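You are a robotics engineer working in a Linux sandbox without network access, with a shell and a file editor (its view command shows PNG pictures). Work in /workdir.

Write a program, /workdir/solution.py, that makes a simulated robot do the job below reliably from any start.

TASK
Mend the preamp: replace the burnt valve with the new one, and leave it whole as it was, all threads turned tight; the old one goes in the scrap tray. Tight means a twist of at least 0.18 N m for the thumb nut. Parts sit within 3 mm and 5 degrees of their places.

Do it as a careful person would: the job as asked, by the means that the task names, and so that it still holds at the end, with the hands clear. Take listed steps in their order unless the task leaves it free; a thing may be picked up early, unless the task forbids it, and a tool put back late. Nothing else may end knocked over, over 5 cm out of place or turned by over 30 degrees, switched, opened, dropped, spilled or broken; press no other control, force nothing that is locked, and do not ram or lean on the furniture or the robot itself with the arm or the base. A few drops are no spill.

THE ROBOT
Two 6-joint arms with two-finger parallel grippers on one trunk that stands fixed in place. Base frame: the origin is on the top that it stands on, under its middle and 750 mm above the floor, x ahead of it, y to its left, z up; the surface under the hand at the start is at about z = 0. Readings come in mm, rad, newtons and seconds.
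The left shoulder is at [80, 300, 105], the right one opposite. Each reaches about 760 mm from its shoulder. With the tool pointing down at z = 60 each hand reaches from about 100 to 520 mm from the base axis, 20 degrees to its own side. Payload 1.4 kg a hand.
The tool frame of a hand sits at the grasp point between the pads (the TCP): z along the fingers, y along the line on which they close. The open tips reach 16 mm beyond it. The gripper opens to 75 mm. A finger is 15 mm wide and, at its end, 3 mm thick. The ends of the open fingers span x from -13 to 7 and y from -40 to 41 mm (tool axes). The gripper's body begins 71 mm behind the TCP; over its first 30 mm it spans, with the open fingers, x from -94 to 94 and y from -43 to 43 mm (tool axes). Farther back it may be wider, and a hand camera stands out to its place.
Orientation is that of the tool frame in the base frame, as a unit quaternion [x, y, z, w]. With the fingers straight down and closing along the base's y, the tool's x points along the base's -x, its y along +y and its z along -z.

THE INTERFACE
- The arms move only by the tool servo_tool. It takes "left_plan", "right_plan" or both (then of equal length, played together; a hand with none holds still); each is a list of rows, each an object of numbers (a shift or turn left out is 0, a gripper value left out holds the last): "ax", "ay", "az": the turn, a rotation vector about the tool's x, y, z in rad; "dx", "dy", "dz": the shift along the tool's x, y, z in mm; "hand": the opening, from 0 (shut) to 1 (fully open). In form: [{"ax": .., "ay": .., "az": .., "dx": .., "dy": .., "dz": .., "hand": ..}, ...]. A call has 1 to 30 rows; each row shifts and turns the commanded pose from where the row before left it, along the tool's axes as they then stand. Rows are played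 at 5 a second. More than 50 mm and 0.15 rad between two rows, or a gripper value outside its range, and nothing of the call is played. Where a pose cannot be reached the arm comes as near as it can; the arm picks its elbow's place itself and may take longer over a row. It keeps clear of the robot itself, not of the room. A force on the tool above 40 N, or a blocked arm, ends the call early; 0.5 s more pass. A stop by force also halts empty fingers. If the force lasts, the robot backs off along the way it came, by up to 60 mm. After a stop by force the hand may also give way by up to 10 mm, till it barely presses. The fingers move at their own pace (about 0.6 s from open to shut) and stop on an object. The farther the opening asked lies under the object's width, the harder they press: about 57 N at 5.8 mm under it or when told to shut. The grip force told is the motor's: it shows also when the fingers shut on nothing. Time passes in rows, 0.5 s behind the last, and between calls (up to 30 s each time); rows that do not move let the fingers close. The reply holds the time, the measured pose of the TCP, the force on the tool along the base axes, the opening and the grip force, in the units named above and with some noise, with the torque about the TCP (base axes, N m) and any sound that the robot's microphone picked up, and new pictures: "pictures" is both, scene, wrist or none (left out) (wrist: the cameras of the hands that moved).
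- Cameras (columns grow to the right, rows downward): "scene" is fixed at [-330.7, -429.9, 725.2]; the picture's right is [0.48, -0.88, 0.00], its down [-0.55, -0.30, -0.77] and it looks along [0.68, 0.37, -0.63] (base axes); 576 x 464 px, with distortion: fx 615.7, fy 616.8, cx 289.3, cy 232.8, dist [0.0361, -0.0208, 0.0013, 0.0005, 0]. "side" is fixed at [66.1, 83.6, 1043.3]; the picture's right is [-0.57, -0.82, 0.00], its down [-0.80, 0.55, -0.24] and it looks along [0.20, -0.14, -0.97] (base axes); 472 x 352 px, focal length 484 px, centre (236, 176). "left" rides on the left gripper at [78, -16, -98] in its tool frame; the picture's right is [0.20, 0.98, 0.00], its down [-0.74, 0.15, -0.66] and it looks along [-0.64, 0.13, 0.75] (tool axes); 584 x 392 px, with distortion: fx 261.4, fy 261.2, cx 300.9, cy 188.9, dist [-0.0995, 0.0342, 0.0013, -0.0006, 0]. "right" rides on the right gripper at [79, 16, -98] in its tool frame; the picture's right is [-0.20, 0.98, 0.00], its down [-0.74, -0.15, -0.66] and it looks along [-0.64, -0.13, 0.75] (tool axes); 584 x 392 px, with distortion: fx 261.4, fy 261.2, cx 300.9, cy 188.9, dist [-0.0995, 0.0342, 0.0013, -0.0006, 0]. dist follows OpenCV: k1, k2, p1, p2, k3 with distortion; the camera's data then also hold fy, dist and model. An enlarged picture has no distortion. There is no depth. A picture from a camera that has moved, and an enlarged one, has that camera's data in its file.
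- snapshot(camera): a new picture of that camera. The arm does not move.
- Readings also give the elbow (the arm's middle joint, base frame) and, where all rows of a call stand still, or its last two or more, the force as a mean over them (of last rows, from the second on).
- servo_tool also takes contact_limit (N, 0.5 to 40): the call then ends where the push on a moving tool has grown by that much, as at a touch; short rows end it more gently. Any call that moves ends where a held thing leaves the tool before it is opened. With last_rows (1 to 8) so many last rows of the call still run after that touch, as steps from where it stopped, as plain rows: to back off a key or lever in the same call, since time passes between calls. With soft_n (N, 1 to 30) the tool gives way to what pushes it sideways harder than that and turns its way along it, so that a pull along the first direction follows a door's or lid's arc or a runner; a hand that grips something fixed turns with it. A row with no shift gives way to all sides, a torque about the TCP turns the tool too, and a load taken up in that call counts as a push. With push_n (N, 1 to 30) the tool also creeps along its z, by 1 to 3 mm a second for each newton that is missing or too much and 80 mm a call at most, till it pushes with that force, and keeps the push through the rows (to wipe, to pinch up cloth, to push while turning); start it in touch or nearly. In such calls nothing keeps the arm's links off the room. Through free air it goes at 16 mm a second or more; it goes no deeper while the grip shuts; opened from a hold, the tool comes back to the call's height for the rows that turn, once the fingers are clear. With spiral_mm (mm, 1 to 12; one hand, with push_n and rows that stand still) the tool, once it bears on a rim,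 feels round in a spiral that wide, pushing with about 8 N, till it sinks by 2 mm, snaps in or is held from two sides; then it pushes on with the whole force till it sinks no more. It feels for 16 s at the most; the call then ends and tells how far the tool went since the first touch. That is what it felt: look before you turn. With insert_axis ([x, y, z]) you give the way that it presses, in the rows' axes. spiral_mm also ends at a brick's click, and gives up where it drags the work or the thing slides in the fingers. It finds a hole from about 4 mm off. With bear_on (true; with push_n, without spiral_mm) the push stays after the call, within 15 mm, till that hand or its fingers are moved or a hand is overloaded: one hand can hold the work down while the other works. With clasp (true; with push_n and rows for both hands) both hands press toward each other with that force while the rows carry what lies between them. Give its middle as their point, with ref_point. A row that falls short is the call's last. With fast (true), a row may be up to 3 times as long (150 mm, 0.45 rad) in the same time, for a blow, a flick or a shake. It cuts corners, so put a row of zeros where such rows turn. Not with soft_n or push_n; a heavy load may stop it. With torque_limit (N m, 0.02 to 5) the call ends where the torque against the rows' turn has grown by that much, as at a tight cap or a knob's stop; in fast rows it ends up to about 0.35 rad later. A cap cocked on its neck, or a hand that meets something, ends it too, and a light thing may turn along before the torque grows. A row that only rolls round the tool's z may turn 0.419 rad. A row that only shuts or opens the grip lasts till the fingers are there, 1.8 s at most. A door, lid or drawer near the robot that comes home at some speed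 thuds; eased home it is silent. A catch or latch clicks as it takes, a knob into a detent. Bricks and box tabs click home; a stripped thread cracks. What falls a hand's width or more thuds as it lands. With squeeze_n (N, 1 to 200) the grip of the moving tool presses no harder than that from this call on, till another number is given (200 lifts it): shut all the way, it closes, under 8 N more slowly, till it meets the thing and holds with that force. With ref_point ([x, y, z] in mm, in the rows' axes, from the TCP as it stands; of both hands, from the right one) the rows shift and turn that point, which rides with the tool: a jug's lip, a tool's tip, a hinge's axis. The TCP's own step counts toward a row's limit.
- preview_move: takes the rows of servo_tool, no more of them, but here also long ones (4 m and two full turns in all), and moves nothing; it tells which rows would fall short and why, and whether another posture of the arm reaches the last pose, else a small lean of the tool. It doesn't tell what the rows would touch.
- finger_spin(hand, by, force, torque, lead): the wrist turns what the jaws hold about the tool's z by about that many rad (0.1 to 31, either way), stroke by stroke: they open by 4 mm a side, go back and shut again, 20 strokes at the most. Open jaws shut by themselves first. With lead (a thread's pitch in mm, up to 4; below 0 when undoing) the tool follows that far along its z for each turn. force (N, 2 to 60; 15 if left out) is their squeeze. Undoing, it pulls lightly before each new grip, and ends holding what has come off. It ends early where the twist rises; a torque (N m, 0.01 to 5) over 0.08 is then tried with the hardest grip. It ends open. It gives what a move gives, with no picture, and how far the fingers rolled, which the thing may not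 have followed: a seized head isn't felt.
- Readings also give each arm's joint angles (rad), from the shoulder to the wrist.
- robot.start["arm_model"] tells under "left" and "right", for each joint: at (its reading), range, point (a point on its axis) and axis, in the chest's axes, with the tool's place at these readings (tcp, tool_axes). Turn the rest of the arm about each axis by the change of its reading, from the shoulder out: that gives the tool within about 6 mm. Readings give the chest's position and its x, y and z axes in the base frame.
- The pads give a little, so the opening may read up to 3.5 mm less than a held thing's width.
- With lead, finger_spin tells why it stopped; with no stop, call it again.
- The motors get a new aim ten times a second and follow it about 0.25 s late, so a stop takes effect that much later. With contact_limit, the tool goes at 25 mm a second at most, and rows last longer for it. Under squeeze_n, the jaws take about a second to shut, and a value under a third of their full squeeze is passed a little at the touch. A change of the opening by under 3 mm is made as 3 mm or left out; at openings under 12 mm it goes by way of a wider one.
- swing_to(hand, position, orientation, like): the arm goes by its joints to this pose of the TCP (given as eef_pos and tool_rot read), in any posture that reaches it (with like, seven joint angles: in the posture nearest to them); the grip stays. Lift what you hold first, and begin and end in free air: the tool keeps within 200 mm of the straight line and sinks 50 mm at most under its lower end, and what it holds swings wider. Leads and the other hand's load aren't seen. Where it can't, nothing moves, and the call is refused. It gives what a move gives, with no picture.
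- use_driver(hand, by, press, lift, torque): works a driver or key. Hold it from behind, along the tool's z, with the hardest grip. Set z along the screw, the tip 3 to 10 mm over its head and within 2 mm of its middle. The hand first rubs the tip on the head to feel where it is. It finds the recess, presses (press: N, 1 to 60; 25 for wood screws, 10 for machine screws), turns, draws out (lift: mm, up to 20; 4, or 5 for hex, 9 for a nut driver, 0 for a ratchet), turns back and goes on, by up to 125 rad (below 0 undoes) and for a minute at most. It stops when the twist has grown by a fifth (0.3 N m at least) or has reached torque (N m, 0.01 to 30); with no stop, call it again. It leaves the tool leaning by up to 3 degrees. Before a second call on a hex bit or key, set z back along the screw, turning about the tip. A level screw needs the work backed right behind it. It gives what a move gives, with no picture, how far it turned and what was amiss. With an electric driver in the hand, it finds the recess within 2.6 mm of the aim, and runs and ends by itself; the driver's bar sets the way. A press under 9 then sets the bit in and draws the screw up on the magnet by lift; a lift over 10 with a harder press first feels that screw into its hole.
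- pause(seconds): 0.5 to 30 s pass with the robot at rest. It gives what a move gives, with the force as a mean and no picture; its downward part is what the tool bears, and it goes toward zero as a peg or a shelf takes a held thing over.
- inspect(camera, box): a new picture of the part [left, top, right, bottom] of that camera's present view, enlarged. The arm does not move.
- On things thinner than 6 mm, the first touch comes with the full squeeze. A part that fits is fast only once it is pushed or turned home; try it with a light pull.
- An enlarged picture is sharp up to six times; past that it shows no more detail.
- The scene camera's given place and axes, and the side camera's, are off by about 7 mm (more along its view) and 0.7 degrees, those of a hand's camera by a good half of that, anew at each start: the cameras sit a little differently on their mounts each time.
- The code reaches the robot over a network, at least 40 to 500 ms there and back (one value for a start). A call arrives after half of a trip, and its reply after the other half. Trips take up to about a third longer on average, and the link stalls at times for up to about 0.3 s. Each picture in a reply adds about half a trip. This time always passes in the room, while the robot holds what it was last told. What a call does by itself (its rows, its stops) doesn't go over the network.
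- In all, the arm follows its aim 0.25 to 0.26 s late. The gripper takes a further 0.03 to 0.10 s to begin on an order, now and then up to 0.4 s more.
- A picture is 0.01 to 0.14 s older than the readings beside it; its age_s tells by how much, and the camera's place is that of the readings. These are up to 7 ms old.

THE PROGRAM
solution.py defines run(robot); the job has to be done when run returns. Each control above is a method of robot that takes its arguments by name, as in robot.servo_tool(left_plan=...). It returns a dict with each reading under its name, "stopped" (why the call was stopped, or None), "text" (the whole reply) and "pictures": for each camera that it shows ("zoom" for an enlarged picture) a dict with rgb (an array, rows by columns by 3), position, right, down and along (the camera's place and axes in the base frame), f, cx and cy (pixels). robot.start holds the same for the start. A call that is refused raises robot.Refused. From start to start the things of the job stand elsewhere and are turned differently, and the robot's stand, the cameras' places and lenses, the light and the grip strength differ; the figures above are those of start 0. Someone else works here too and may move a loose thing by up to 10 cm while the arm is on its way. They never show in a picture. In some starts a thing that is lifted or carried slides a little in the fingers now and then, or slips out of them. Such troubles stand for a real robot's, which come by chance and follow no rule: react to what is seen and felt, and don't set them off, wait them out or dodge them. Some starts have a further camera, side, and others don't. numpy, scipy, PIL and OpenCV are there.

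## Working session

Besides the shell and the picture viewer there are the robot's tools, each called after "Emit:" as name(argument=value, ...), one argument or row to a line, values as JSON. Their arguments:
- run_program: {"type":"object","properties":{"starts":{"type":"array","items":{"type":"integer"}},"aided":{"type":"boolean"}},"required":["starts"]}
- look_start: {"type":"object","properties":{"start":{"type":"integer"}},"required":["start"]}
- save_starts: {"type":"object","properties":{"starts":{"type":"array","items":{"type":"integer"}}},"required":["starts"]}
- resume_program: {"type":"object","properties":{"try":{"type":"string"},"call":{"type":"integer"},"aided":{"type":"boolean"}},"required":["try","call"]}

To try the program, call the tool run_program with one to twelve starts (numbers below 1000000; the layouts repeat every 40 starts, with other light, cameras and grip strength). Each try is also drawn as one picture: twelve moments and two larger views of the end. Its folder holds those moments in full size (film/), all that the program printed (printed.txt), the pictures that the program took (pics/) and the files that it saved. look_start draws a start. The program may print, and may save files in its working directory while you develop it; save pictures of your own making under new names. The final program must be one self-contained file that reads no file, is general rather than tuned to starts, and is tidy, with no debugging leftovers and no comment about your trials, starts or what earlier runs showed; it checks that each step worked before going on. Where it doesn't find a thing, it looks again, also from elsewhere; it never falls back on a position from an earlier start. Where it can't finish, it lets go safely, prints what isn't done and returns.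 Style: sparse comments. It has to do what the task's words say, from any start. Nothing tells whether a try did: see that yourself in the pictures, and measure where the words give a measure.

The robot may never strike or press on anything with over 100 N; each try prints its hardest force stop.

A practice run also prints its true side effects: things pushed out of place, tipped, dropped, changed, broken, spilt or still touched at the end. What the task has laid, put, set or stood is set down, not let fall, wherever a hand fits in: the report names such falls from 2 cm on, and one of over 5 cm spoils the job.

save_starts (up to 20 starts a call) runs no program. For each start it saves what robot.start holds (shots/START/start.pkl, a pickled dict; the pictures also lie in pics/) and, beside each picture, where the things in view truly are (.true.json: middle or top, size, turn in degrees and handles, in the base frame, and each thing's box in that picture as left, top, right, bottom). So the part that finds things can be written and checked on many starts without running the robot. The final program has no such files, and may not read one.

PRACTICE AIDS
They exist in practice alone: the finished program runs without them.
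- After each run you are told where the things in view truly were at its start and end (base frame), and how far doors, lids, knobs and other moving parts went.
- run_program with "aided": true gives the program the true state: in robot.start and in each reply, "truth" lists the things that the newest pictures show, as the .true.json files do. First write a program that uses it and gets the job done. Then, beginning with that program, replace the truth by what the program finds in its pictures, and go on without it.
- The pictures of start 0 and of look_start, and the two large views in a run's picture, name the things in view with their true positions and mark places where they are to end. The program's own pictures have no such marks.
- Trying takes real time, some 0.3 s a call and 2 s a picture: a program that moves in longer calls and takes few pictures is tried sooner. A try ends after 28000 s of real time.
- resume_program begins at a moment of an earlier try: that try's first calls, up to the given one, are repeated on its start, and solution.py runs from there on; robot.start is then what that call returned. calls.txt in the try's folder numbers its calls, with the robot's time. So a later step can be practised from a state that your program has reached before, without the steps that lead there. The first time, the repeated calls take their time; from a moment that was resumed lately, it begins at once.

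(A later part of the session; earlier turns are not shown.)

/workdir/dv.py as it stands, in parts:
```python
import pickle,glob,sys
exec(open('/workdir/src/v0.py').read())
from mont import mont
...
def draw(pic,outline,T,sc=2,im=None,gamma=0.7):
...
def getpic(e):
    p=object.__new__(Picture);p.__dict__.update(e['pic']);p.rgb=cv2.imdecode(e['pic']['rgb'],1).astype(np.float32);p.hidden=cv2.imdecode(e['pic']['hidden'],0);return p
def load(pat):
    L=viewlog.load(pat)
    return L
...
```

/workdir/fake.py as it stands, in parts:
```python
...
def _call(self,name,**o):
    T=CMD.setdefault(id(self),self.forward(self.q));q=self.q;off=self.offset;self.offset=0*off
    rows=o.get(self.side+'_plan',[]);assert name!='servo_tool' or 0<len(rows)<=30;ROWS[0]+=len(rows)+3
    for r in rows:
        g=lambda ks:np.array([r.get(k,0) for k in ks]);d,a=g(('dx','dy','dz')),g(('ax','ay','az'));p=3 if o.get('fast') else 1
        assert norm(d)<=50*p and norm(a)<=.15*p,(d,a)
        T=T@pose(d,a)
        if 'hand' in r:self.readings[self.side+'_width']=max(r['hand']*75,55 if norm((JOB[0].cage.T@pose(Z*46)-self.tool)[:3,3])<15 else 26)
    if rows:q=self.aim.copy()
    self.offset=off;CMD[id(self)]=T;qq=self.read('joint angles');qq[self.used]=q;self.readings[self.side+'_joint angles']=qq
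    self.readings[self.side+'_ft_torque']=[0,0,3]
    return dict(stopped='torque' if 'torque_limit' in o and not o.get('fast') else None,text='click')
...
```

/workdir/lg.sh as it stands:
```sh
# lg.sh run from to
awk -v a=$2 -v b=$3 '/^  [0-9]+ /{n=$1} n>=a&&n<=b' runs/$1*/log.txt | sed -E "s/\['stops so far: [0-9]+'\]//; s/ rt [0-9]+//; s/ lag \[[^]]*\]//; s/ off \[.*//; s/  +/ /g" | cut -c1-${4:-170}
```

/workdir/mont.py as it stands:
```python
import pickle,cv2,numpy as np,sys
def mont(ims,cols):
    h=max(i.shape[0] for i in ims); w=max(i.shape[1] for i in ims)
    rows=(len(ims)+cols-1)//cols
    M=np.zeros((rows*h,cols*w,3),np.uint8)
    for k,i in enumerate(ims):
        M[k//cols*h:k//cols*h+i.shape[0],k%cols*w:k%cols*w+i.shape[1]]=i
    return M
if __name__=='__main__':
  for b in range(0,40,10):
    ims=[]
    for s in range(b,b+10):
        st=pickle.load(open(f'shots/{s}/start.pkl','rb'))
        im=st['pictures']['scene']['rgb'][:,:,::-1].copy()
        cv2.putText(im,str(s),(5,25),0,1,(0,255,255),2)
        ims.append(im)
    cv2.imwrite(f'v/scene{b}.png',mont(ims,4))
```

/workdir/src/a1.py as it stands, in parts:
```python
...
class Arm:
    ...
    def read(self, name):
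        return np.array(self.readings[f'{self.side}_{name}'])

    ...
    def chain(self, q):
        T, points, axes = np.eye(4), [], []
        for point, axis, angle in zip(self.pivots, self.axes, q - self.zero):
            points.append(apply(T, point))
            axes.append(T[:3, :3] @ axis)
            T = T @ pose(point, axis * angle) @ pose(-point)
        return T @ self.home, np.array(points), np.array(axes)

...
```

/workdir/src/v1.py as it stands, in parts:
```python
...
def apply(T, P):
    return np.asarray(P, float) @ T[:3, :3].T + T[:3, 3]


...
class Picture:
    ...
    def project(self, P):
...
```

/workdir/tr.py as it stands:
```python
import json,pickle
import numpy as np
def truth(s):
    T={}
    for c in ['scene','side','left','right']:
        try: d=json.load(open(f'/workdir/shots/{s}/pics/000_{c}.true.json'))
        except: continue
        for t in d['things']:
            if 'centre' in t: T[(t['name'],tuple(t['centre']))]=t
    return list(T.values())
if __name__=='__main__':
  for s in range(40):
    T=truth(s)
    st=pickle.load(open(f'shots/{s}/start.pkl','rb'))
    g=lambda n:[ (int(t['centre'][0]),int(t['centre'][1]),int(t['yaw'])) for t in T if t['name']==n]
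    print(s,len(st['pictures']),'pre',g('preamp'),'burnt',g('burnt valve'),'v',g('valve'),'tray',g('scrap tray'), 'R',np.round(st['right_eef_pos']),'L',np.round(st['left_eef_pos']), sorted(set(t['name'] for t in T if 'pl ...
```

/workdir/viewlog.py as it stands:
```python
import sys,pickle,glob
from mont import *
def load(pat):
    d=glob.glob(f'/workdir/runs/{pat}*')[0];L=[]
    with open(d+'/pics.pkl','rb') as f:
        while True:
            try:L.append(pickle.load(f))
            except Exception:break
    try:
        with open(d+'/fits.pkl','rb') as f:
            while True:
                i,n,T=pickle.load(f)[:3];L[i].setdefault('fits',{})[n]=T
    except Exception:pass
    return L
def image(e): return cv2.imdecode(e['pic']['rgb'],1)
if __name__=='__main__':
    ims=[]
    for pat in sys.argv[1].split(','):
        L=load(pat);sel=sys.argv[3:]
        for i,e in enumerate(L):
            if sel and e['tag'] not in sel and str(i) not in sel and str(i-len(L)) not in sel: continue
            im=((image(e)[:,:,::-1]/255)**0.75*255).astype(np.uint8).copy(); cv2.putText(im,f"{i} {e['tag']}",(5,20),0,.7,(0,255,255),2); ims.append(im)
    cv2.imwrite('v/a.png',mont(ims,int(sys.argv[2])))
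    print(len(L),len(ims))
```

```bash
cd /workdir; sed -i 's/self.tool)\[:3,3\])<15/self.tool)[:2,3])<15/' fake.py; SHOW=choose python3 fake.py 8 2 22 | cut -c1-200; B=1 SHOW=choose python3 fake.py 13| cut -c1-200
```

```text
-- 8 [ 275. -154.] -88.0
choose [ 0.  21.3  0.2 26.6  0.4 31.8  0.6 37.2  0.8 42.6]
choose [0.  0.1 0.2 2.8 4.7 0.5 0.6 3.9 9.4 4.8]
choose [3.3 6.4 0.2 0.3 3.2 3.9 4.4 3.5 0.8 4.4 6.9 9.2 2.  1.4 5.9 4.8 4.  7.  2.7 6.6]
choose [  0.   89.9   0.2  93.2   0.4  96.6   0.6 100.3   0.8 104.1]
choose [ 6.9 16.6 16.8  0.3  0.4]
choose [0.  0.1 0.2 0.3 0.4]
cpu 13 s, robot 381 s
-- 2 [ 300. -144.] -96.00000000000001
choose [ 0.  37.4  0.2 42.   0.4 46.8  0.6 51.6  0.8 56.6]
choose [0.  0.1 0.2 2.8 4.7 0.5 0.6 3.9 9.4 4.8]
choose [3.3 6.4 0.2 0.3 3.2 3.9 4.4 3.5 0.8 4.4 6.9 9.2 2.  1.4 5.9 4.8 4.  7.  2.7 6.6]
choose [  0.  116.3   0.2 118.6   0.4 121.1   0.6 123.9   2.4 126.8]
choose [0.  0.1 0.2 3.1 5.8]
choose [0.  0.1 0.2 0.3 0.4]
cpu 13 s, robot 375 s
-- 22 [ 261. -148.] -76.0
choose [ 0.   5.2  0.2  9.   0.4 14.2  0.6 19.5  0.8 25. ]
choose [0.  0.1 0.2 2.8 4.7 0.5 0.6 3.9 9.4 4.8]
choose [3.3 6.4 0.2 0.3 3.2 3.9 4.4 3.5 0.8 4.4 6.9 9.2 2.  1.4 5.9 4.8 4.  7.  2.7 6.6]
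choose [ 0.   2.8  0.2  6.7  0.4 11.6  0.6 16.7  0.8 21.9]
choose [ 0.  16.5  5.9  8.2  0.5]
choose [0.  3.  0.2 0.3 0.4]
cpu 14 s, robot 377 s
-- 13 [ 278. -143.] -99.0
choose [ 0.  50.6  0.2 55.1  0.4 59.7  0.6 64.4  0.8 69.3]
choose [ 0.   0.1  5.7 10.1  6.   0.5  1.2  3.  10.4  5.7]
choose [ 8.8  7.3  4.1  0.3 10.5 11.8  7.7  6.3  0.8 11.8  6.9  7.7  2.7  1.3 11.8 12.3  7.9  8.4  2.4 12.8]
choose [  0.  125.2   0.2 127.3   0.4 129.8   0.6 132.4   2.4 135.2]
choose [0.  0.1 0.2 3.1 5.8]
choose [0.  0.1 0.2 0.3 0.4]
cpu 13 s, robot 375 s
```

Emit:
run_program(
  starts=[8,2,22],
  aided=true,
)

```text
start 8: the program ran to its end; ended at 433 s after 248 calls; force stops 0; side effects: valve cage is still touched; picture: runs/012_start8/film.png
truly, at the start (base frame, mm): preamp middle [275.0, -154.0, 64.0], turned -88.0 degrees; valve cage middle [274.0, -114.0, 75.0], turned -88.0 degrees; valve middle [273.0, -88.0, 73.0], turned -88.0 degrees; valve middle [301.0, 227.0, 42.0], turned -95.0 degrees; thumb nut middle [272.0, -53.0, 121.0], turned -88.0 degrees; thumb nut middle [276.0, -175.0, 121.0], turned -88.0 degrees; burnt valve middle [274.0, -140.0, 73.0], turned -88.0 degrees; scrap tray inside top [300.0, -368.0, 4.0], turned -90.0 degrees; green plug middle [452.0, 309.0, 7.0], turned -90.0 degrees; red lead middle [334.0, 329.0, 4.0]; green plug middle [452.0, 349.0, 7.0], turned -90.0 degrees; valve holder middle [301.0, 227.0, 10.0], turned -95.0 degrees; blue lead middle [334.0, 389.0, 4.0]; scrap tray middle [300.0, -368.0, 15.0], turned -90.0 degrees; red plug middle [242.0, 309.0, 7.0], turned -90.0 degrees; red plug middle [242.0, 349.0, 7.0], turned -90.0 degrees
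truly, at the end (base frame, mm): preamp middle [275.0, -154.0, 64.0], turned -88.0 degrees; valve cage middle [182.0, -117.0, 178.0], turned -92.0 degrees; valve middle [273.0, -88.0, 73.0], turned -88.0 degrees; valve middle [274.0, -140.0, 75.0], turned -89.0 degrees; thumb nut middle [130.0, -49.0, 8.0], turned 61.0 degrees; thumb nut middle [110.0, -111.0, 8.0], turned -116.0 degrees; burnt valve middle [302.0, -367.0, 19.0], turned 75.0 degrees; red plug middle [242.0, 349.0, 7.0], turned -90.0 degrees; blue plug middle [242.0, 369.0, 7.0], turned -90.0 degrees; red plug middle [242.0, 309.0, 7.0], turned -90.0 degrees; blue plug middle [242.0, 409.0, 7.0], turned -90.0 degrees; red lead middle [334.0, 329.0, 4.0]; yellow plug middle [242.0, 429.0, 7.0], turned -90.0 degrees; blue lead middle [334.0, 389.0, 4.0]; valve holder middle [301.0, 227.0, 10.0], turned -95.0 degrees; yellow plug middle [242.0, 469.0, 7.0], turned -90.0 degrees
EXC Missing('the preamp is not to be seen')

start 2: the program ran to its end; ended at 377 s after 177 calls; force stops 0; side effects: valve new is still touched; picture: runs/012_start2/film.png
truly, at the start (base frame, mm): preamp middle [300.0, -144.0, 64.0], turned -96.0 degrees; valve cage middle [304.0, -104.0, 75.0], turned -96.0 degrees; valve middle [307.0, -78.0, 73.0], turned -96.0 degrees; valve middle [272.0, 177.0, 42.0], turned -106.0 degrees; thumb nut middle [311.0, -43.0, 121.0], turned -96.0 degrees; thumb nut middle [297.0, -164.0, 121.0], turned -96.0 degrees; burnt valve middle [301.0, -130.0, 73.0], turned -96.0 degrees; scrap tray inside top [307.0, -373.0, 4.0], turned -93.0 degrees; green plug middle [452.0, 309.0, 7.0], turned -90.0 degrees; red lead middle [334.0, 329.0, 4.0]; green plug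 middle [452.0, 349.0, 7.0], turned -90.0 degrees; blue lead middle [334.0, 389.0, 4.0]; scrap tray middle [307.0, -373.0, 15.0], turned -93.0 degrees; red plug middle [242.0, 309.0, 7.0], turned -90.0 degrees; green lead middle [545.0, 329.0, 4.0]; red plug middle [242.0, 349.0, 7.0], turned -90.0 degrees
truly, at the end (base frame, mm): preamp middle [300.0, -144.0, 64.0], turned -96.0 degrees; valve cage middle [170.0, 40.0, 39.0], turned -166.0 degrees; valve middle [307.0, -78.0, 73.0], turned -96.0 degrees; valve middle [204.0, -99.0, 118.0], turned -90.0 degrees; thumb nut middle [154.0, -47.0, 8.0], turned -145.0 degrees; thumb nut middle [139.0, -109.0, 8.0], turned -130.0 degrees; burnt valve middle [308.0, -372.0, 19.0], turned 71.0 degrees; scrap tray inside top [307.0, -373.0, 4.0], turned -93.0 degrees; scrap tray middle [307.0, -373.0, 15.0], turned -93.0 degrees; white plug middle [242.0, -461.0, 7.0], turned -90.0 degrees; white lead middle [335.0, -481.0, 4.0]; white plug middle [242.0, -501.0, 7.0], turned -90.0 degrees; purple plug middle [242.0, -521.0, 7.0], turned -90.0 degrees; purple lead middle [334.0, -541.0, 4.0]; purple plug middle [242.0, -561.0, 7.0], turned -90.0 degrees; orange plug middle [242.0, -581.0, 7.0], turned -90.0 degrees
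EXC Missing('the preamp is not to be seen')

start 22: the program ran to its end; ended at 467 s after 241 calls; force stops 0; side effects: valve cage is still touched; picture: runs/012_start22/film.png
truly, at the start (base frame, mm): preamp middle [261.0, -148.0, 64.0], turned -76.0 degrees; valve cage middle [251.0, -109.0, 75.0], turned -76.0 degrees; valve middle [245.0, -84.0, 73.0], turned -76.0 degrees; valve middle [277.0, 214.0, 42.0], turned -64.0 degrees; thumb nut middle [236.0, -50.0, 121.0], turned -76.0 degrees; thumb nut middle [266.0, -169.0, 121.0], turned -76.0 degrees; burnt valve middle [258.0, -135.0, 73.0], turned -76.0 degrees; scrap tray inside top [283.0, -373.0, 4.0], turned -87.0 degrees; green plug middle [452.0, 309.0, 7.0], turned -90.0 degrees; red lead middle [334.0, 329.0, 4.0]; green plug middle [452.0, 349.0, 7.0], turned -90.0 degrees; blue lead middle [334.0, 389.0, 4.0]; valve holder middle [277.0, 214.0, 10.0], turned -64.0 degrees; scrap tray middle [283.0, -373.0, 15.0], turned -87.0 degrees; red plug middle [242.0, 309.0, 7.0], turned -90.0 degrees; red plug middle [242.0, 349.0, 7.0], turned -90.0 degrees
truly, at the end (base frame, mm): preamp middle [261.0, -148.0, 64.0], turned -76.0 degrees; valve cage middle [182.0, -128.0, 176.0], turned -76.0 degrees; valve middle [245.0, -84.0, 73.0], turned -76.0 degrees; valve middle [257.0, -135.0, 75.0], turned -81.0 degrees; thumb nut middle [155.0, 27.0, 8.0], turned -131.0 degrees; thumb nut middle [110.0, -121.0, 8.0], turned -108.0 degrees; burnt valve middle [286.0, -373.0, 19.0], turned 78.0 degrees; scrap tray inside top [283.0, -373.0, 4.0], turned -87.0 degrees; red plug middle [242.0, 349.0, 7.0], turned -90.0 degrees; blue plug middle [242.0, 369.0, 7.0], turned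 -90.0 degrees; red plug middle [242.0, 309.0, 7.0], turned -90.0 degrees; blue plug middle [242.0, 409.0, 7.0], turned -90.0 degrees; yellow plug middle [242.0, 429.0, 7.0], turned -90.0 degrees; red lead middle [334.0, 329.0, 4.0]; blue lead middle [334.0, 389.0, 4.0]; yellow plug middle [242.0, 469.0, 7.0], turned -90.0 degrees
EXC Missing('the preamp is not to be seen')
```

```bash
cd /workdir; awk '/CHECK laid/{p=1} p' runs/012_start8/log.txt | sed -E "s/\['stops so far: [0-9]+'\]//; s/ rt [0-9]+//; s/ lag \[[^]]*\]//; s/ off \[.*//; s/  +/ /g" | cut -c1-150 | grep -v -E '^ [0-9]+ (left|right)=12 ' | head -120
```

```text
CHECK laid call 166
travel right [ 270. -345. 160.] height 132 gap 57
 167 right=6 t 319.0 [ 268.9 -343.8 159.3] F [-0.2 1.1 -1.1] T [ 0.05 -0.01 0.06] w 49.9 0.0 
travel left [260.49 225.05 120. ] height 140 gap 39
 168 left_=9 t 321.5 [260.6 225.4 119.8] F [ 1.6 -0.4 0.1] T [-0.02 0.06 -0.01] w 74.9 0.1 
see valve holder left 38 0.91 105 [310.6 223.42 -0. ] -97.54 tool in it [ 7.27 -47.5 119.06]
measure new valve 39 0.91 49 [ 0.12 -0.4 19.99] [-0.12 -0.3 -0. ]
stripe 8.3 off axis -13 -1.0
choose [3.3 6.4 0.2 0.3 3.2 3.9 4.4 3.5 0.8 4.4 6.9 9.2 2. 1.4 5.9 4.8 4. 7. 2.7 6.6]
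travel left [310.31 223.59 114.99] height 117 gap 26
 171 left_=15 t 326.0 [310.8 225.3 113. ] F [-0.9 -0.2 -1.1] T [0.04 0.01 0.01] w 48.0 0.0 
see valve holder left 40 0.86 79 [307.29 224.25 0. ] -97.05 tool in it [ 0.21 -2.91 112.71]
 173 left_=1 t 327.0 [308.2 224.6 116.4] F [ 1.2 0.1 -0.2] T [-0.03 0. -0.06] w 48.0 0.0 
 174 left_=7 t 329.0 [306.9 224.8 63.7] F [ 0. -1.3 1.8] T [0. 0.04 0.06] w 48.0 0.2 
see valve holder left 41 0.86 94 [307.81 224.96 -0. ] -97.15 tool in it [ 0.29 0.87 63.81]
 176 left_=12 t 332.2 [307.2 225.1 65.1] F [-0.9 0.9 0.1] T [0.03 0. 0.02] w 48.0 0.0 
 177 left_=1 squee=35 t 334.0 [307. 224.6 65.1] F [-0.9 -0.7 0. ] T [-0.01 0.02 -0.01] w 27.1 33.8 
stripe 3.0 off axis 65 5.7
in hand new valve 42 10 0.85 39 [ 0.37 0. 44.59] axis [-27.5 0.64]
 179 left_=12 t 337.2 [306.7 224.6 99.2] F [-1.3 0.1 -1.1] T [ 0.01 -0.03 0. ] w 27.1 34.3 
stripe 1.7 off axis 66 1.8
in hand new valve 43 10 0.93 43 [ 0.72 0.38 44.13] axis [-27.64 0.07]
travel left [ 201.66 -112.25 140.63] height 159 gap 23
 181 left_=15 t 341.4 [ 200.3 -111.8 140.3] F [ 1.4 -1.6 0.2] T [ 0.03 0.02 -0.02] w 27.1 34.0 
see preamp left 44 0.89 108 [ 279.36 -157.92 0. ] -90.41 tool in it [-46.31 -77.01 134.33]
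stripe 2.4 off axis 66 0.2
in hand new valve 45 10 0.98 45 [ 0.84 0.9 43.53] axis [-28.4 -0.46]
travel left [ 280.35 -144.76 130.03] height 132 gap 16
 184 left_=6 t 343.7 [ 281.4 -144.4 128.9] F [-1.9 3.5 -2. ] T [-0.02 -0.01 0.01] w 27.1 34.3 
see preamp left 46 0.83 113 [ 279.98 -154.87 -0. ] -90.24 tool in it [-12.08 -0.9 129.91]
 186 left_=6 t 345.8 [ 281.3 -142.9 109.6] F [ 1.8 -2.7 0.8] T [0.02 0.03 0.02] w 27.1 34.3 
see preamp left 47 0.91 129 [ 281.24 -153.69 -0. ] -90.22 tool in it [-10.66 1.72 109.48]
stripe 2.3 off axis 64 -0.1
in hand new valve 48 10 0.87 40 [ 1.16 1.05 43.29] axis [-28.15 -0.48]
align [ 1.99 1.14 -2.81] [0.63 0.25 0.03]
 189 left_=1 t 347.0 [ 283.3 -142.1 109.3] F [ 0.6 -1.1 -0.4] T [-0.02 -0.01 0.02] w 27.1 34.0 
 190 left_=12 t 350.0 [ 282.3 -140.9 110.1] F [ 0.8 -0.2 0.5] T [0.03 0. 0.05] w 27.1 34.7 
 191 left_=12 t 353.0 [ 281.3 -141.3 112.8] F [ 0.7 -1.6 -0.3] T [ 0.02 0.03 -0.01] w 27.1 34.5 
 192 left_=12 t 356.0 [ 281.2 -140.3 112.4] F [ 0.4 -0.1 -0.7] T [-0.02 0. -0.02] w 27.1 34.1 
see preamp left 49 0.92 133 [ 281.41 -153.52 0. ] -90.24 tool in it [-13.01 0.1 112.2 ]
stripe 2.5 off axis 63 -0.2
in hand new valve 50 10 0.87 40 [ 1.33 1.13 43.18] axis [-28. -0.47]
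align [-0.29 -0.93 0.02] [ 0.13 -0.08 -0.47]
 195 left_=1 t 357.3 [ 282.5 -140.1 113.6] F [-1.3 1.8 -0.7] T [ 0. -0.01 -0.02] w 27.1 34.6 
 196 left_=12 t 360.3 [ 282.1 -141. 113.6] F [-0.1 -0.5 0.3] T [-0.01 0.04 -0.03] w 27.1 34.7 
 197 left_=12 t 363.3 [ 282.7 -140.4 110. ] F [-1.2 1.5 -0.7] T [-0.03 0.01 -0.01] w 27.1 34.3 
 198 left_=12 t 366.3 [ 283.3 -141.2 113.4] F [-1.2 -0.1 0. ] T [ 0.04 -0.01 0.01] w 27.1 34.0 
see preamp left 51 0.89 126 [ 281.97 -153.28 0. ] -90.19 tool in it [-12.08 1.25 114.11]
stripe 2.5 off axis 66 0.1
in hand new valve 52 10 0.91 42 [ 1.39 1.16 43.15] axis [-28. -0.46]
align [0.65 0.21 1.95] [ 0.15 -0.17 -0. ]
CHECK aligned call 200
 202 left_=7 t 368.9 [ 282.5 -140. 101. ] F [ 0.1 -1.5 0.2] T [0.02 0.01 0.02] w 27.1 34.7 
feel 0 [-0.82 -0.72 -6.14]
 203 left_=4 t 370.2 [ 282.3 -140. 98. ] F [ 0. -1. 3.7] T [0.05 0. 0. ] w 27.1 33.9 
see preamp left 54 0.87 140 [ 281.19 -152.57 0. ] -90.12 tool in it [-13.44 0.7 97.3 ]
stripe 2.8 off axis 65 -0.3
in hand new valve 55 10 0.78 36 [ 1.67 1.29 42.95] axis [-27.89 -0.44]
push 0 [-15.19 -0.65 54.35] [-0.09 0.1 -0.48]
 206 left_=4 t 372.1 [ 282.2 -138.9 96.5] F [ 0.1 -1.4 8.4] T [ 0.1 0.04 -0.03] w 27.1 34.4 
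see preamp left 56 0.89 144 [ 281.26 -152.72 -0. ] -90.08 tool in it [-13.46 0.69 97.23]
stripe 2.7 off axis 65 -0.3
in hand new valve 57 10 0.78 36 [ 1.86 1.4 42.81] axis [-27.83 -0.47]
push 5 [-15.28 -0.78 54.43] [-0.12 -0.06 -0.4 ]
 209 left_=7 t 374.5 [ 280.2 -139.7 96.9] F [-1.1 2. 5.7] T [ 0.17 0.06 -0.01] w 27.1 34.3 
see preamp left 58 0.88 144 [ 279.35 -153.74 -0. ] -90.18 tool in it [-13.83 0.59 97.22]
stripe 2.7 off axis 65 -0.1
in hand new valve 59 10 0.76 35 [ 1.93 1.44 42.71] axis [-27.89 -0.45]
push 10 [-15.29 -0.83 54.49] [ 0.02 -0.63 -0.27]
 212 left_=10 t 377.5 [ 279.3 -139.8 96. ] F [-1.6 4. 8.3] T [0.16 0.09 0.01] w 27.1 34.1 
see preamp left 60 0.88 143 [ 278.81 -154.26 0. ] -90.31 tool in it [-13.81 0.33 97.1 ]
stripe 2.6 off axis 64 0.2
in hand new valve 61 10 0.89 41 [ 1.82 1.34 43.07] axis [-27.67 -0.35]
push 15 [-14.59 -0.69 53.99] [ 0.42 -1.38 0.07]
 215 left_=12 t 380.9 [ 278.7 -141.2 98.4] F [-1. 1.8 9.9] T [0.17 0.08 0. ] w 27.1 34.4 
see preamp left 62 0.87 135 [ 278.69 -154.46 -0. ] -90.38 tool in it [-13.62 0.19 97.08]
stripe 2.5 off axis 64 0.2
in hand new valve 63 10 0.89 41 [ 1.94 1.44 42.92] axis [-27.91 -0.49]
push 20 [-14.68 -0.73 54.12] [ 0.71 -1.16 0.3 ]
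 218 left_=14 t 384.8 [ 279.8 -140.4 96.2] F [-2.4 3. 11. ] T [0.2 0.12 0.05] w 27.1 34.4 
see preamp left 64 0.88 143 [ 279.55 -153.54 0. ] -90.35 tool in it [-13.76 0.09 97.06]
stripe 2.7 off axis 64 -0.5
in hand new valve 65 10 0.83 38 [ 1.78 1.34 42.93] axis [-28.34 -0.3 ]
push 25 [-14.55 -0.72 54.08] [ 0.69 -1.33 -0.49]
 221 left_=17 t 389.3 [ 279.9 -139.2 96.6] F [-2.7 4.5 12.2] T [0.22 0.13 0. ] w 27.1 34.1 
see preamp left 66 0.85 133 [ 279.23 -153.44 -0. ] -90.15 tool in it [-13.87 0.14 97.04]
stripe 2.7 off axis 64 -0.0
in hand new valve 67 10 0.85 39 [ 1.58 1.29 42.87] axis [-29.18 -0.31]
push 30 [-14.46 -0.65 54.13] [ 0.66 -1.33 -0.35]
 224 left_=19 t 394.1 [ 278.8 -139.7 96.9] F [-1.7 5.7 14.4] T [ 0.24 0.13 -0.01] w 27.1 34.5 
see preamp left 68 0.83 125 [ 278.44 -153.7 0. ] -90.18 tool in it [-14.06 0.08 96.94]
stripe 2.7 off axis 65 0.1
in hand new valve 69 10 0.89 41 [ 1.45 1.2 42.81] axis [-30.21 -0.26]
push 35 [-14.42 -0.59 54.1 ] [ 0.7 -1.46 -0.15]
 227 left_=22 t 399.6 [ 278. -140.8 96.1] F [-3.2 6.9 13.9] T [ 0.28 0.08 -0.03] w 27.1 34.3 
see preamp left 70 0.88 133 [ 278.46 -155.22 0. ] -90.24 tool in it [-13.65 0.04 96.52]
stripe 2.9 off axis 64 -0.3
in hand new valve 71 10 0.85 39 [ 1.59 1.4 42.32] axis [-32.07 -0.45]
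push 40 [-14.47 -0.62 54.16] [ 0.99 -1.04 -0.25]
 230 left_=1 t 400.8 [ 279.1 -140.9 99.6] F [-0.6 0.6 5.6] T [ 0.03 0.02 -0.01] w 27.1 34.4 
 231 left_=1 squee=200 t 402.2 [ 279.3 -140.8 99.6] F [-0.4 0. 0.6] T [-0.01 -0.01 0. ] w 40.3 0.0 
 232 left_=6 t 404.1 [ 277.1 -142.5 144.4] F [-0.3 1.2 -0.8] T [-0.03 0. -0.06] w 40.3 0.0 
see preamp left 72 0.92 123 [ 279.24 -153.8 -0. ] -90.43 tool in it [-11.87 -2.72 142.63]
measure new valve 73 0.89 48 [-14.86 -0.47 53.22] [-0.22 0.6 -0.18]
CHECK plugged call 234
travel left [270. 345. 160.] height 163 gap 21
 235 left_=20 t 409.4 [269.2 345.5 155.9] F [1.6 0.4 0.5] T [-0.01 0.02 -0.01] w 40.3 0.0 
choose [ 1.6 113.3 0.2 116.5 0.4 119.7 0.6 123. 0.8 126.5]
travel right [181.94 45.99 115. ] height 139 gap 21
 236 right=17 t 414.0 [182.1 46.4 116.4] F [ 0.2 -1.2 -0.3] T [ 0.01 -0.03 0.04] w 74.9 0.1 
see cage right 74 1.00 82 [182.26 46.08 -0. ] -169.13 tool in it [ -0.34 2.56 113.17]
 238 right=1 t 415.0 [182.4 45.2 113.4] F [1. 0.4 0. ] T [ 0.01 0.02 -0.02] w 74.9 0.0 
 239 right=9 t 417.4 [182. 46. 46.2] F [-0.6 -1. 0.8] T [-0.04 -0.01 -0.02] w 74.9 0.1 
see cage right 75 0.94 96 [181.1 45.04 -0. ] -169.05 tool in it [-0.43 0.24 46.69]
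 244 right=1 squee=40 t 428.2 [180.1 44.9 45. ] F [-1.4 -1.6 0.1] T [0.04 0.03 0.05] w 55.7 36.8 
in hand cage 76 10 0.94 68 [ 0.52 0.23 44.9 ] axis [-8.83 -0.11]
 246 right=4 t 429.8 [180.5 42.5 60.6] F [ 0.7 0.3 -3. ] T [ 0.02 -0.03 0.01] w 55.7 36.5 
travel right [ 194.77 -113.69 182.9 ] height 122 gap 15
 247 right=14 t 433.2 [ 193.3 -114.2 183.2] F [-0.7 0.3 -2.5] T [-0.02 0. -0.02] w 55.7 36.0 
see preamp right 77 0.79 11 [ 279.24 -153.8 -0. ] -90.43 tool in it [-38.93 -86.19 183.18]
```

```bash
cd /workdir; sed -i 's#src/v0.py#src/v1.py#' dv.py; cat > ov.py <<'E'
"""ov.py cols scale run:idx,idx run:idx ... -> v/a.png with the logged fits drawn"""
from dv import *
ims=[];cols=int(sys.argv[1]);sc=float(sys.argv[2])
for a in sys.argv[3:]:
    r,ids=a.split(':');L=load(r)
    for i in ids.split(','):
        e=L[int(i)];pic=getpic(e);im=cv2.resize(((pic.rgb[:,:,::-1]/255)**.7*255).astype(np.uint8),None,fx=sc,fy=sc,interpolation=cv2.INTER_CUBIC if sc>1 else cv2.INTER_AREA)
        for n,(T,rows) in e.get('fits',{}).items():
            if rows is not None: im=draw(pic,lambda eye:rows,T,sc,im)
        cv2.putText(im,f"{r[4:]}:{int(i)%len(L)}",(5,16),0,.5,(0,255,255),1);ims.append(im)
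cv2.imwrite('v/a.png',mont(ims,cols))
E
python3 ov.py 2 1.1 012_start8:-1,44,57 012_start2/:-1 2>&1 | tail -3; tail -n 9 runs/012_start2/log.txt | grep see | cut -c1-150;  grep ^see runs/012_start2/log.txt | tail -2 | cut -c1-150
```

```text
    with open(d+'/pics.pkl','rb') as f:
         ~~~~^^^^^^^^^^^^^^^^^^^^
NotADirectoryError: [Errno 20] Not a directory: '/workdir/runs/012_start2/log.txt/pics.pkl'
<run_path>.Missing: the preamp is not to be seen
see preamp left 44 0.49 75 [ 297.05 -143.31   -0.  ] -96.67 tool in it [-46.18 -79.88 142.1 ] off [ 0.   -0.53 -0.13 -2.64  2.14  0.49]
see preamp left 44 0.49 75 [ 297.05 -143.31   -0.  ] -96.67 tool in it [-46.18 -79.88 142.1 ] off [ 0.   -0.53 -0.13 -2.64  2.14  0.49]
```

View /workdir/v/a.png

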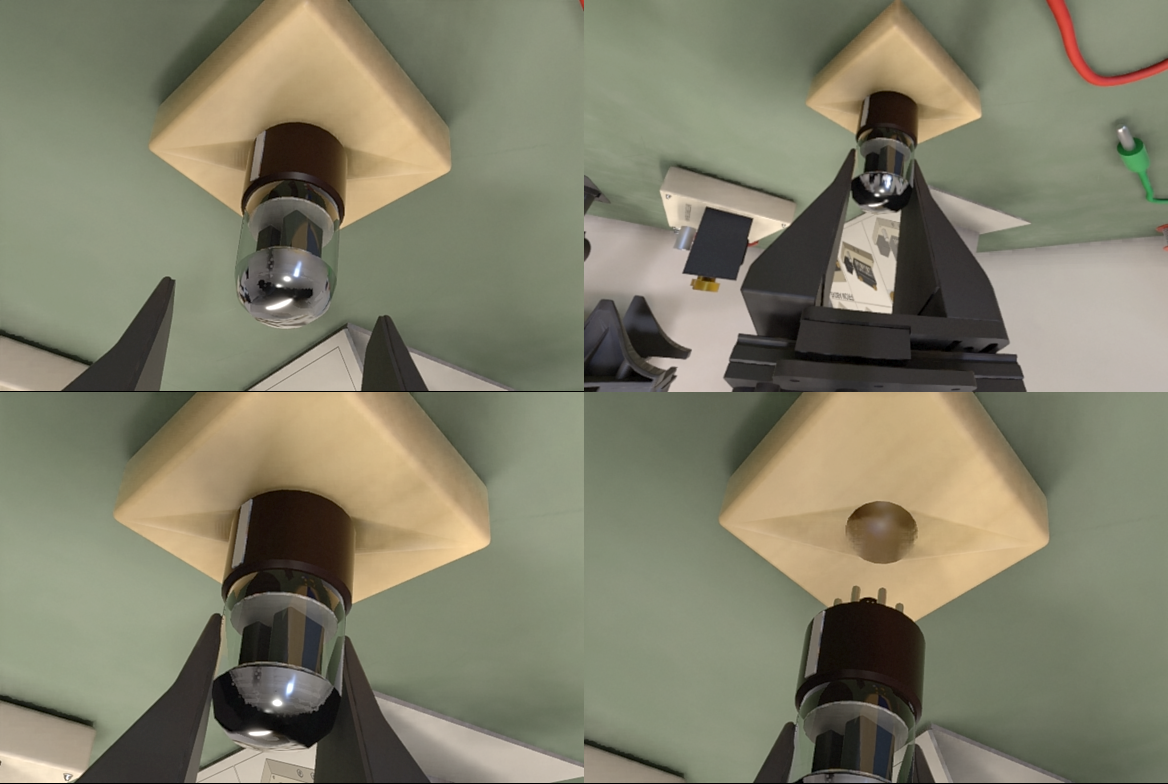

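```bash
cd /workdir; sed -i "s#glob.glob(f'/workdir/runs/{pat}\*')\[0\]#sorted(glob.glob(f'/workdir/runs/{pat}*'))[0]#" viewlog.py; python3 ov.py 2 1.1 012_start8:-1,44,57 012_start2:-1 2>&1 | tail -3
```

```text
(no output)
```

View /workdir/v/a.png

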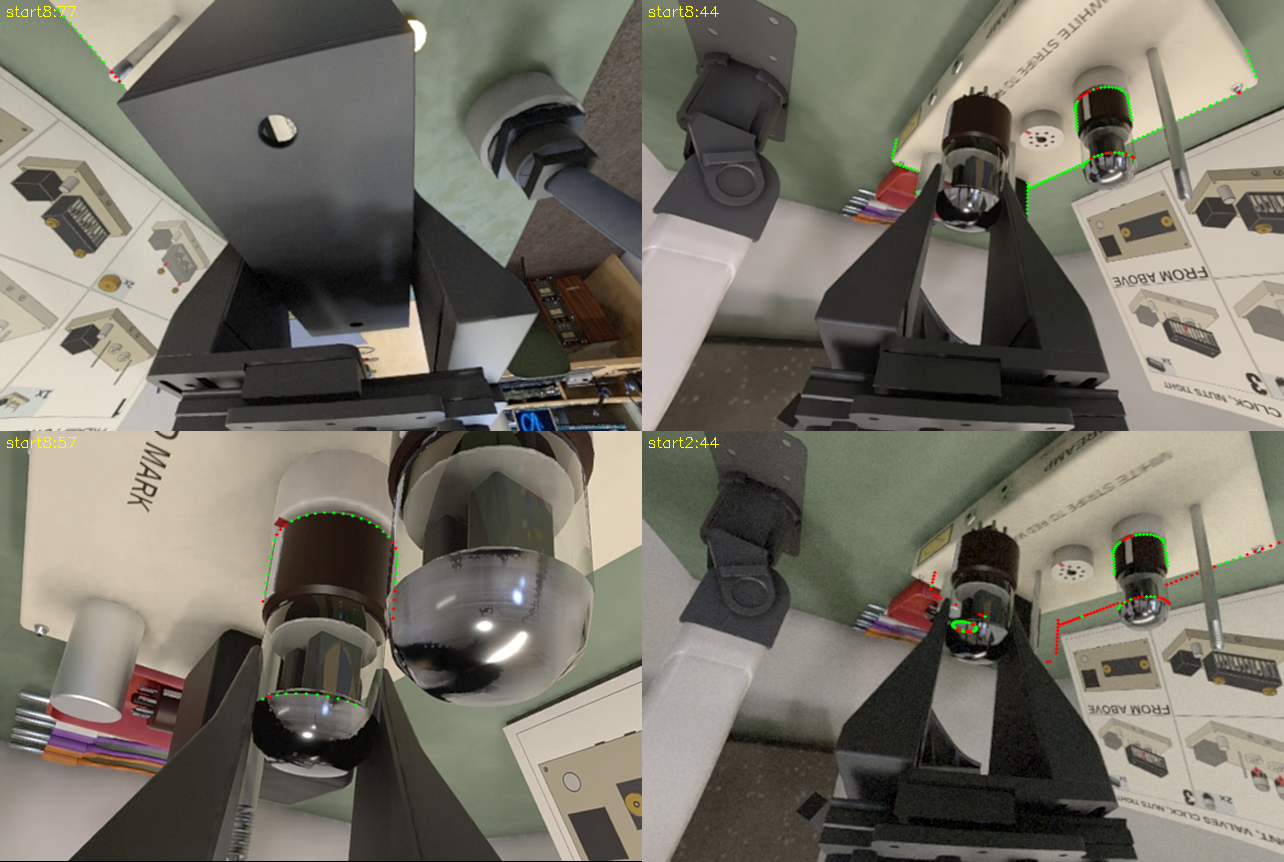

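```bash
cd /workdir; cat > stiff.py <<'E'
import json,pickle,sys
exec(open('src/v1.py').read());exec(open('src/a1.py').read())
np.set_printoptions(precision=2,suppress=True,linewidth=170)
class R: pass
for run in sys.argv[1:]:
    n=int(run.split('start')[1])%40;r=R();r.start=pickle.load(open(f'shots/{n}/start.pkl','rb'))
    for side in('right','left'):
        arm=Arm(r,side,dict(r.start));tau=[];lag=[]
        for l in open(f'runs/{run}/calls.jsonl'):
            d=json.loads(l)
            if d['side']!=side or d['cut']:continue
            T,p,a=arm.chain(np.array(d['q']));J=np.vstack([np.cross(a,T[:3,3]-p).T/1000,a.T])
            tau.append(-J.T@np.r_[d['F'],d['T']]);lag.append(np.array(d['aim'])-d['q'])
        tau,lag=np.array(tau),np.array(lag)
        K=[np.polyfit(lag[:,j],tau[:,j],1) for j in range(6)]
        print(run,side,len(tau),'K',np.array([k[0] for k in K]),'res',np.array([np.std(tau[:,j]-np.polyval(K[j],lag[:,j])) for j in range(6)]),'maxlag',np.degrees(np.abs(lag).max(0)))
E
python3 stiff.py 012_start8 012_start22 012_start2; grep -E '^(push|feel|align|measure new)' runs/012_start22/log.txt | cut -c1-100; grep -E 'left_=.* t (4[0-9][0-9])' runs/012_start22/log.txt | tail -12 | cut -c1-170
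```

```text
012_start8 right 135 K [ 7.3  27.91 48.73  2.42  1.23  1.06] res [0.19 0.54 0.43 0.27 0.12 0.07] maxlag [0.56 1.57 1.94 2.68 0.88 1.  ]
012_start8 left 35 K [ 3.3  69.91 65.55  0.99  0.78  1.58] res [0.21 0.92 0.55 0.4  0.09 0.04] maxlag [0.4  5.04 2.24 3.12 1.04 0.61]
012_start22 right 128 K [25.3  25.84 62.04 -9.56  7.71  2.4 ] res [0.24 0.63 0.43 0.28 0.12 0.07] maxlag [0.63 1.53 2.02 2.34 1.48 1.3 ]
012_start22 left 35 K [ 1.21 75.45 56.09  2.59  1.26  4.49] res [0.21 0.74 0.49 0.32 0.1  0.04] maxlag [0.47 5.03 2.66 3.59 1.09 0.86]
012_start2 right 121 K [ 14.26  28.01  58.62 -10.01   6.46   2.08] res [0.25 0.63 0.43 0.29 0.13 0.08] maxlag [0.53 1.7  2.04 3.12 1.41 1.41]
012_start2 left 11 K [ 23.68   2.79  28.51  -6.77 -11.42   3.78] res [0.11 0.18 0.32 0.2  0.08 0.03] maxlag [0.41 0.55 0.87 0.91 0.73 0.63]
measure new valve 39 0.86 48 [-0.08 -0.41 20.05] [-0.74  0.15  0.  ]
align [-2.07 -0.09 -4.48] [-0.29  0.79  0.69]
align [ 0.72 -0.47  0.63] [-0.24 -0.24 -0.12]
align [0.45 0.29 0.85] [-0.1  -0.24  0.52]
feel 0 [-0.61 -2.57 -5.66]
push 0 [-14.81  -0.31  54.27] [-0.21  0.17 -0.37]
push 5 [-14.76  -0.33  53.37] [-0.38  0.27  0.15]
push 10 [-14.87  -0.53  53.53] [-0.16 -0.1  -0.12]
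push 15 [-14.82  -0.69  53.72] [-0.37  0.25 -0.48]
push 20 [-14.25  -0.39  53.57] [ 0.09 -0.74 -0.38]
push 25 [-14.26  -0.38  53.75] [ 0.15 -0.84 -0.43]
push 30 [-14.15  -0.36  53.61] [ 0.09 -1.18 -0.56]
push 35 [-14.02  -0.22  53.62] [-0.48 -0.53 -0.49]
push 40 [-13.89  -0.07  53.73] [ 0.43 -0.98 -0.57]
measure new valve 73 0.87 48 [-14.35  -0.15  52.36] [-0.26  0.81 -0.52]
  201 left_=4 t 401.6 rt 1006 [ 273.7 -134.8   98.5] F [ 0.5 -0.4  7.1] T [0.18 0.08 0.01] w 27.2 30.5 lag [ 0.   0.8  2.  -2.   0.6  0.5]  
  204 left_=6 t 404.5 rt 1018 [ 272.3 -134.4   98.1] F [0.6 0.2 5.1] T [0.14 0.11 0.03] w 27.2 30.3 lag [ 0.2  1.1  1.8 -1.9  0.5 -0.5]  
  207 left_=9 t 408.1 rt 1030 [ 271.5 -134.7   98. ] F [-0.7  0.   7.1] T [ 0.18  0.15 -0.01] w 27.2 31.2 lag [ 0.2  2.1  1.8 -2.   0.5 -0.1]  
  210 left_=12 t 412.3 rt 1044 [ 270.6 -134.8   97. ] F [-0.4  2.4  9.9] T [ 0.21  0.11 -0.04] w 27.2 31.0 lag [ 0.2  2.3  2.4 -2.8  0.6  0.5]  
  213 left_=14 t 416.9 rt 1060 [ 272.  -134.4   98.2] F [-2.2  3.4 13.2] T [ 0.2   0.09 -0.01] w 27.2 30.8 lag [ 0.4  3.2  2.3 -2.8  0.5  0.8]  
  216 left_=17 t 422.0 rt 1079 [ 271.8 -134.6   97.9] F [-3.2  4.9 11. ] T [0.2  0.06 0.01] w 27.2 30.7 lag [ 0.3  3.7  2.7 -3.3  0.6  0.7]  
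  219 left_=19 t 427.5 rt 1094 [ 273.1 -135.    95.9] F [-3.2  6.4 13.4] T [ 0.28  0.1  -0.02] w 27.2 30.7 lag [ 0.4  4.2  2.5 -3.2  0.7  0.9]  
  222 left_=22 t 433.7 rt 1111 [ 271.7 -136.    97. ] F [-4.   8.  15.3] T [ 0.24  0.09 -0.06] w 27.0 29.5 lag [ 0.   5.   2.6 -3.6  0.1  0.8]  
  225 left_=1 t 435.7 rt 1118 [ 271.6 -135.3   98.5] F [ 0.4 -0.2  2.9] T [ 0.04  0.03 -0.01] w 27.0 30.8 lag [ 0.1  0.9  0.5 -0.4  0.1  0.5]  
  226 left_=1 squee=200 t 436.8 rt 1120 [ 272.5 -135.6   98.2] F [-0.4 -0.4  0.7] T [ 0.05  0.01 -0.01] w 40.0 0.0 lag [0.2 0.9 0.3 0.  0.2 0.5]  
  227 left_=6 t 438.8 rt 1123 [ 273.3 -137.4  142.3] F [ 0.6 -0.5 -1.9] T [-0.06 -0.05  0.01] w 40.0 0.0 lag [ 0.5 -0.1 -1.5  1.9  0.5  0.4]  
  230 left_=20 t 444.9 rt 1134 [271.3 345.2 155.7] F [ 1.  -1.1  0.3] T [ 0.   -0.01  0.02] w 40.0 0.2 lag [ 0.1  0.4 -0.9  1.1  1.1  0.1]  
```

```bash
cd /workdir; cat > stiff.py <<'E'
import json,pickle,sys
exec(open('src/v1.py').read());exec(open('src/a1.py').read())
np.set_printoptions(precision=2,suppress=True,linewidth=170)
class R: pass
run,side,a0,a1=sys.argv[1:5]
n=int(run.split('start')[1])%40;r=R();r.start=pickle.load(open(f'shots/{n}/start.pkl','rb'))
arm=Arm(r,side,dict(r.start));K=np.array([80,80,80,10,10,10])
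for l in open(f'runs/{run}/calls.jsonl'):
    d=json.loads(l)
    if d['side']!=side or not int(a0)<=d['n']<=int(a1):continue
    T,p,a=arm.chain(np.array(d['q']));J=np.vstack([np.cross(a,T[:3,3]-p).T/1000,a.T])
    print(d['n'],'tau',-J.T@np.r_[d['F'],d['T']],'K*lag',K*(np.array(d['aim'])-d['q']))
E
python3 stiff.py 012_start8 left 196 231;python3 stiff.py 012_start8 right 14 22
```

```text
196 tau [-0.18  0.13  0.17  0.11  0.1  -0.01] K*lag [-0.11  0.14  0.2  -0.02 -0.01 -0.  ]
197 tau [-0.21 -0.29 -0.61 -0.47  0.09 -0.03] K*lag [ 0.05 -0.02 -0.6   0.06 -0.01 -0.02]
198 tau [-0.54 -0.02 -0.13 -0.14  0.16 -0.05] K*lag [ 0.05 -0.02  0.36 -0.01 -0.01  0.02]
202 tau [-0.27  0.07  0.35  0.31  0.09 -0.04] K*lag [-0.18 -0.53  0.96 -0.12 -0.06 -0.02]
203 tau [-0.22  1.7   1.37  0.45  0.08 -0.01] K*lag [-0.39  0.06  1.38 -0.18 -0.06 -0.07]
206 tau [-0.29  3.85  2.95  0.84  0.16  0.  ] K*lag [-0.09  1.08  2.8  -0.37  0.08  0.09]
209 tau [-0.06  2.49  1.19 -0.25  0.05 -0.02] K*lag [ 0.05  2.46  2.06 -0.32  0.1   0.07]
212 tau [ 0.18  3.7   1.59 -0.5   0.01 -0.04] K*lag [ 0.34  3.23  2.03 -0.35  0.08  0.11]
215 tau [-0.05  4.46  2.65  0.16  0.08 -0.03] K*lag [ 0.33  4.15  2.47 -0.37  0.1  -0.05]
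218 tau [-0.35  4.93  2.6  -0.15  0.21 -0.13] K*lag [-0.01  4.88  2.16 -0.38 -0.07 -0.06]
221 tau [-0.2   5.45  2.67 -0.36  0.17 -0.08] K*lag [ 0.01  5.65  2.56 -0.47  0.07  0.09]
224 tau [ 0.48  6.46  3.32 -0.23 -0.05 -0.01] K*lag [-0.06  6.41  2.9  -0.53  0.1   0.1 ]
227 tau [ 0.06  6.21  2.78 -0.57  0.05  0.  ] K*lag [-0.22  7.03  3.13 -0.55  0.08  0.06]
230 tau [-0.14  2.6   1.75  0.36  0.09 -0.01] K*lag [-0.06  1.4   0.87 -0.09  0.08  0.06]
231 tau [-0.18  0.3   0.18  0.03  0.06 -0.01] K*lag [ 0.02  1.4   0.87 -0.09  0.1   0.08]
14 tau [ 0.06 -0.    0.3   0.21 -0.04 -0.04] K*lag [-0.66 -0.96  1.06 -0.12 -0.07 -0.11]
16 tau [ 0.28  0.11  0.45  0.3  -0.13 -0.06] K*lag [-0.07 -0.95  0.8  -0.09 -0.03 -0.05]
17 tau [ 0.17 -0.88 -0.93  0.29  0.09  0.01] K*lag [-0.12 -0.91 -2.04  0.28  0.07 -0.11]
18 tau [-0.09  0.36  1.39  0.37 -0.21  0.11] K*lag [ 0.06 -1.    1.1   0.07  0.05 -0.11]
19 tau [0.04 0.26 0.58 0.34 0.03 0.01] K*lag [-0.47 -1.03  1.02  0.02  0.02  0.02]
20 tau [ 0.13 -1.56 -1.9   0.19  0.24 -0.01] K*lag [ 0.04 -0.95 -2.07  0.28  0.04 -0.11]
21 tau [ 0.09 -0.    1.01  0.33 -0.26  0.1 ] K*lag [ 0.4  -0.83  0.92  0.06 -0.02 -0.08]
22 tau [ 0.02 -0.04 -0.02  0.03 -0.    0.01] K*lag [-0.47 -0.62  0.44  0.01 -0.03  0.09]
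```

```bash
cd /workdir; cat > cal3.py <<'E'
from dv import *
ims=[]
for r,i in(('012_start8',42),('012_start22',45),('012_start2',42)):
    e=load(r)[i];pic=getpic(e);T,rows=e['fits']['new valve']
    c=rows[:,6:9].mean(0);im=cv2.resize(((pic.rgb[:,:,::-1]/255)**.6*255).astype(np.uint8),None,fx=3,fy=3,interpolation=cv2.INTER_CUBIC)
    uv=pic.project(apply(T,rows[:,:3]))
    for p in uv: cv2.circle(im,tuple(int(v) for v in ((p+.5)*3-.5)*16),14,(0,255,0),-1,cv2.LINE_AA,4)
    u,v=(uv.mean(0)*3).astype(int);im=cv2.copyMakeBorder(im,400,400,400,400,0);ims.append(im[v+400-260:v+400+420,u+400-225:u+400+225])
cv2.imwrite('v/a.png',mont(ims,3))
E
python3 cal3.py
```

```text
(no output)
```

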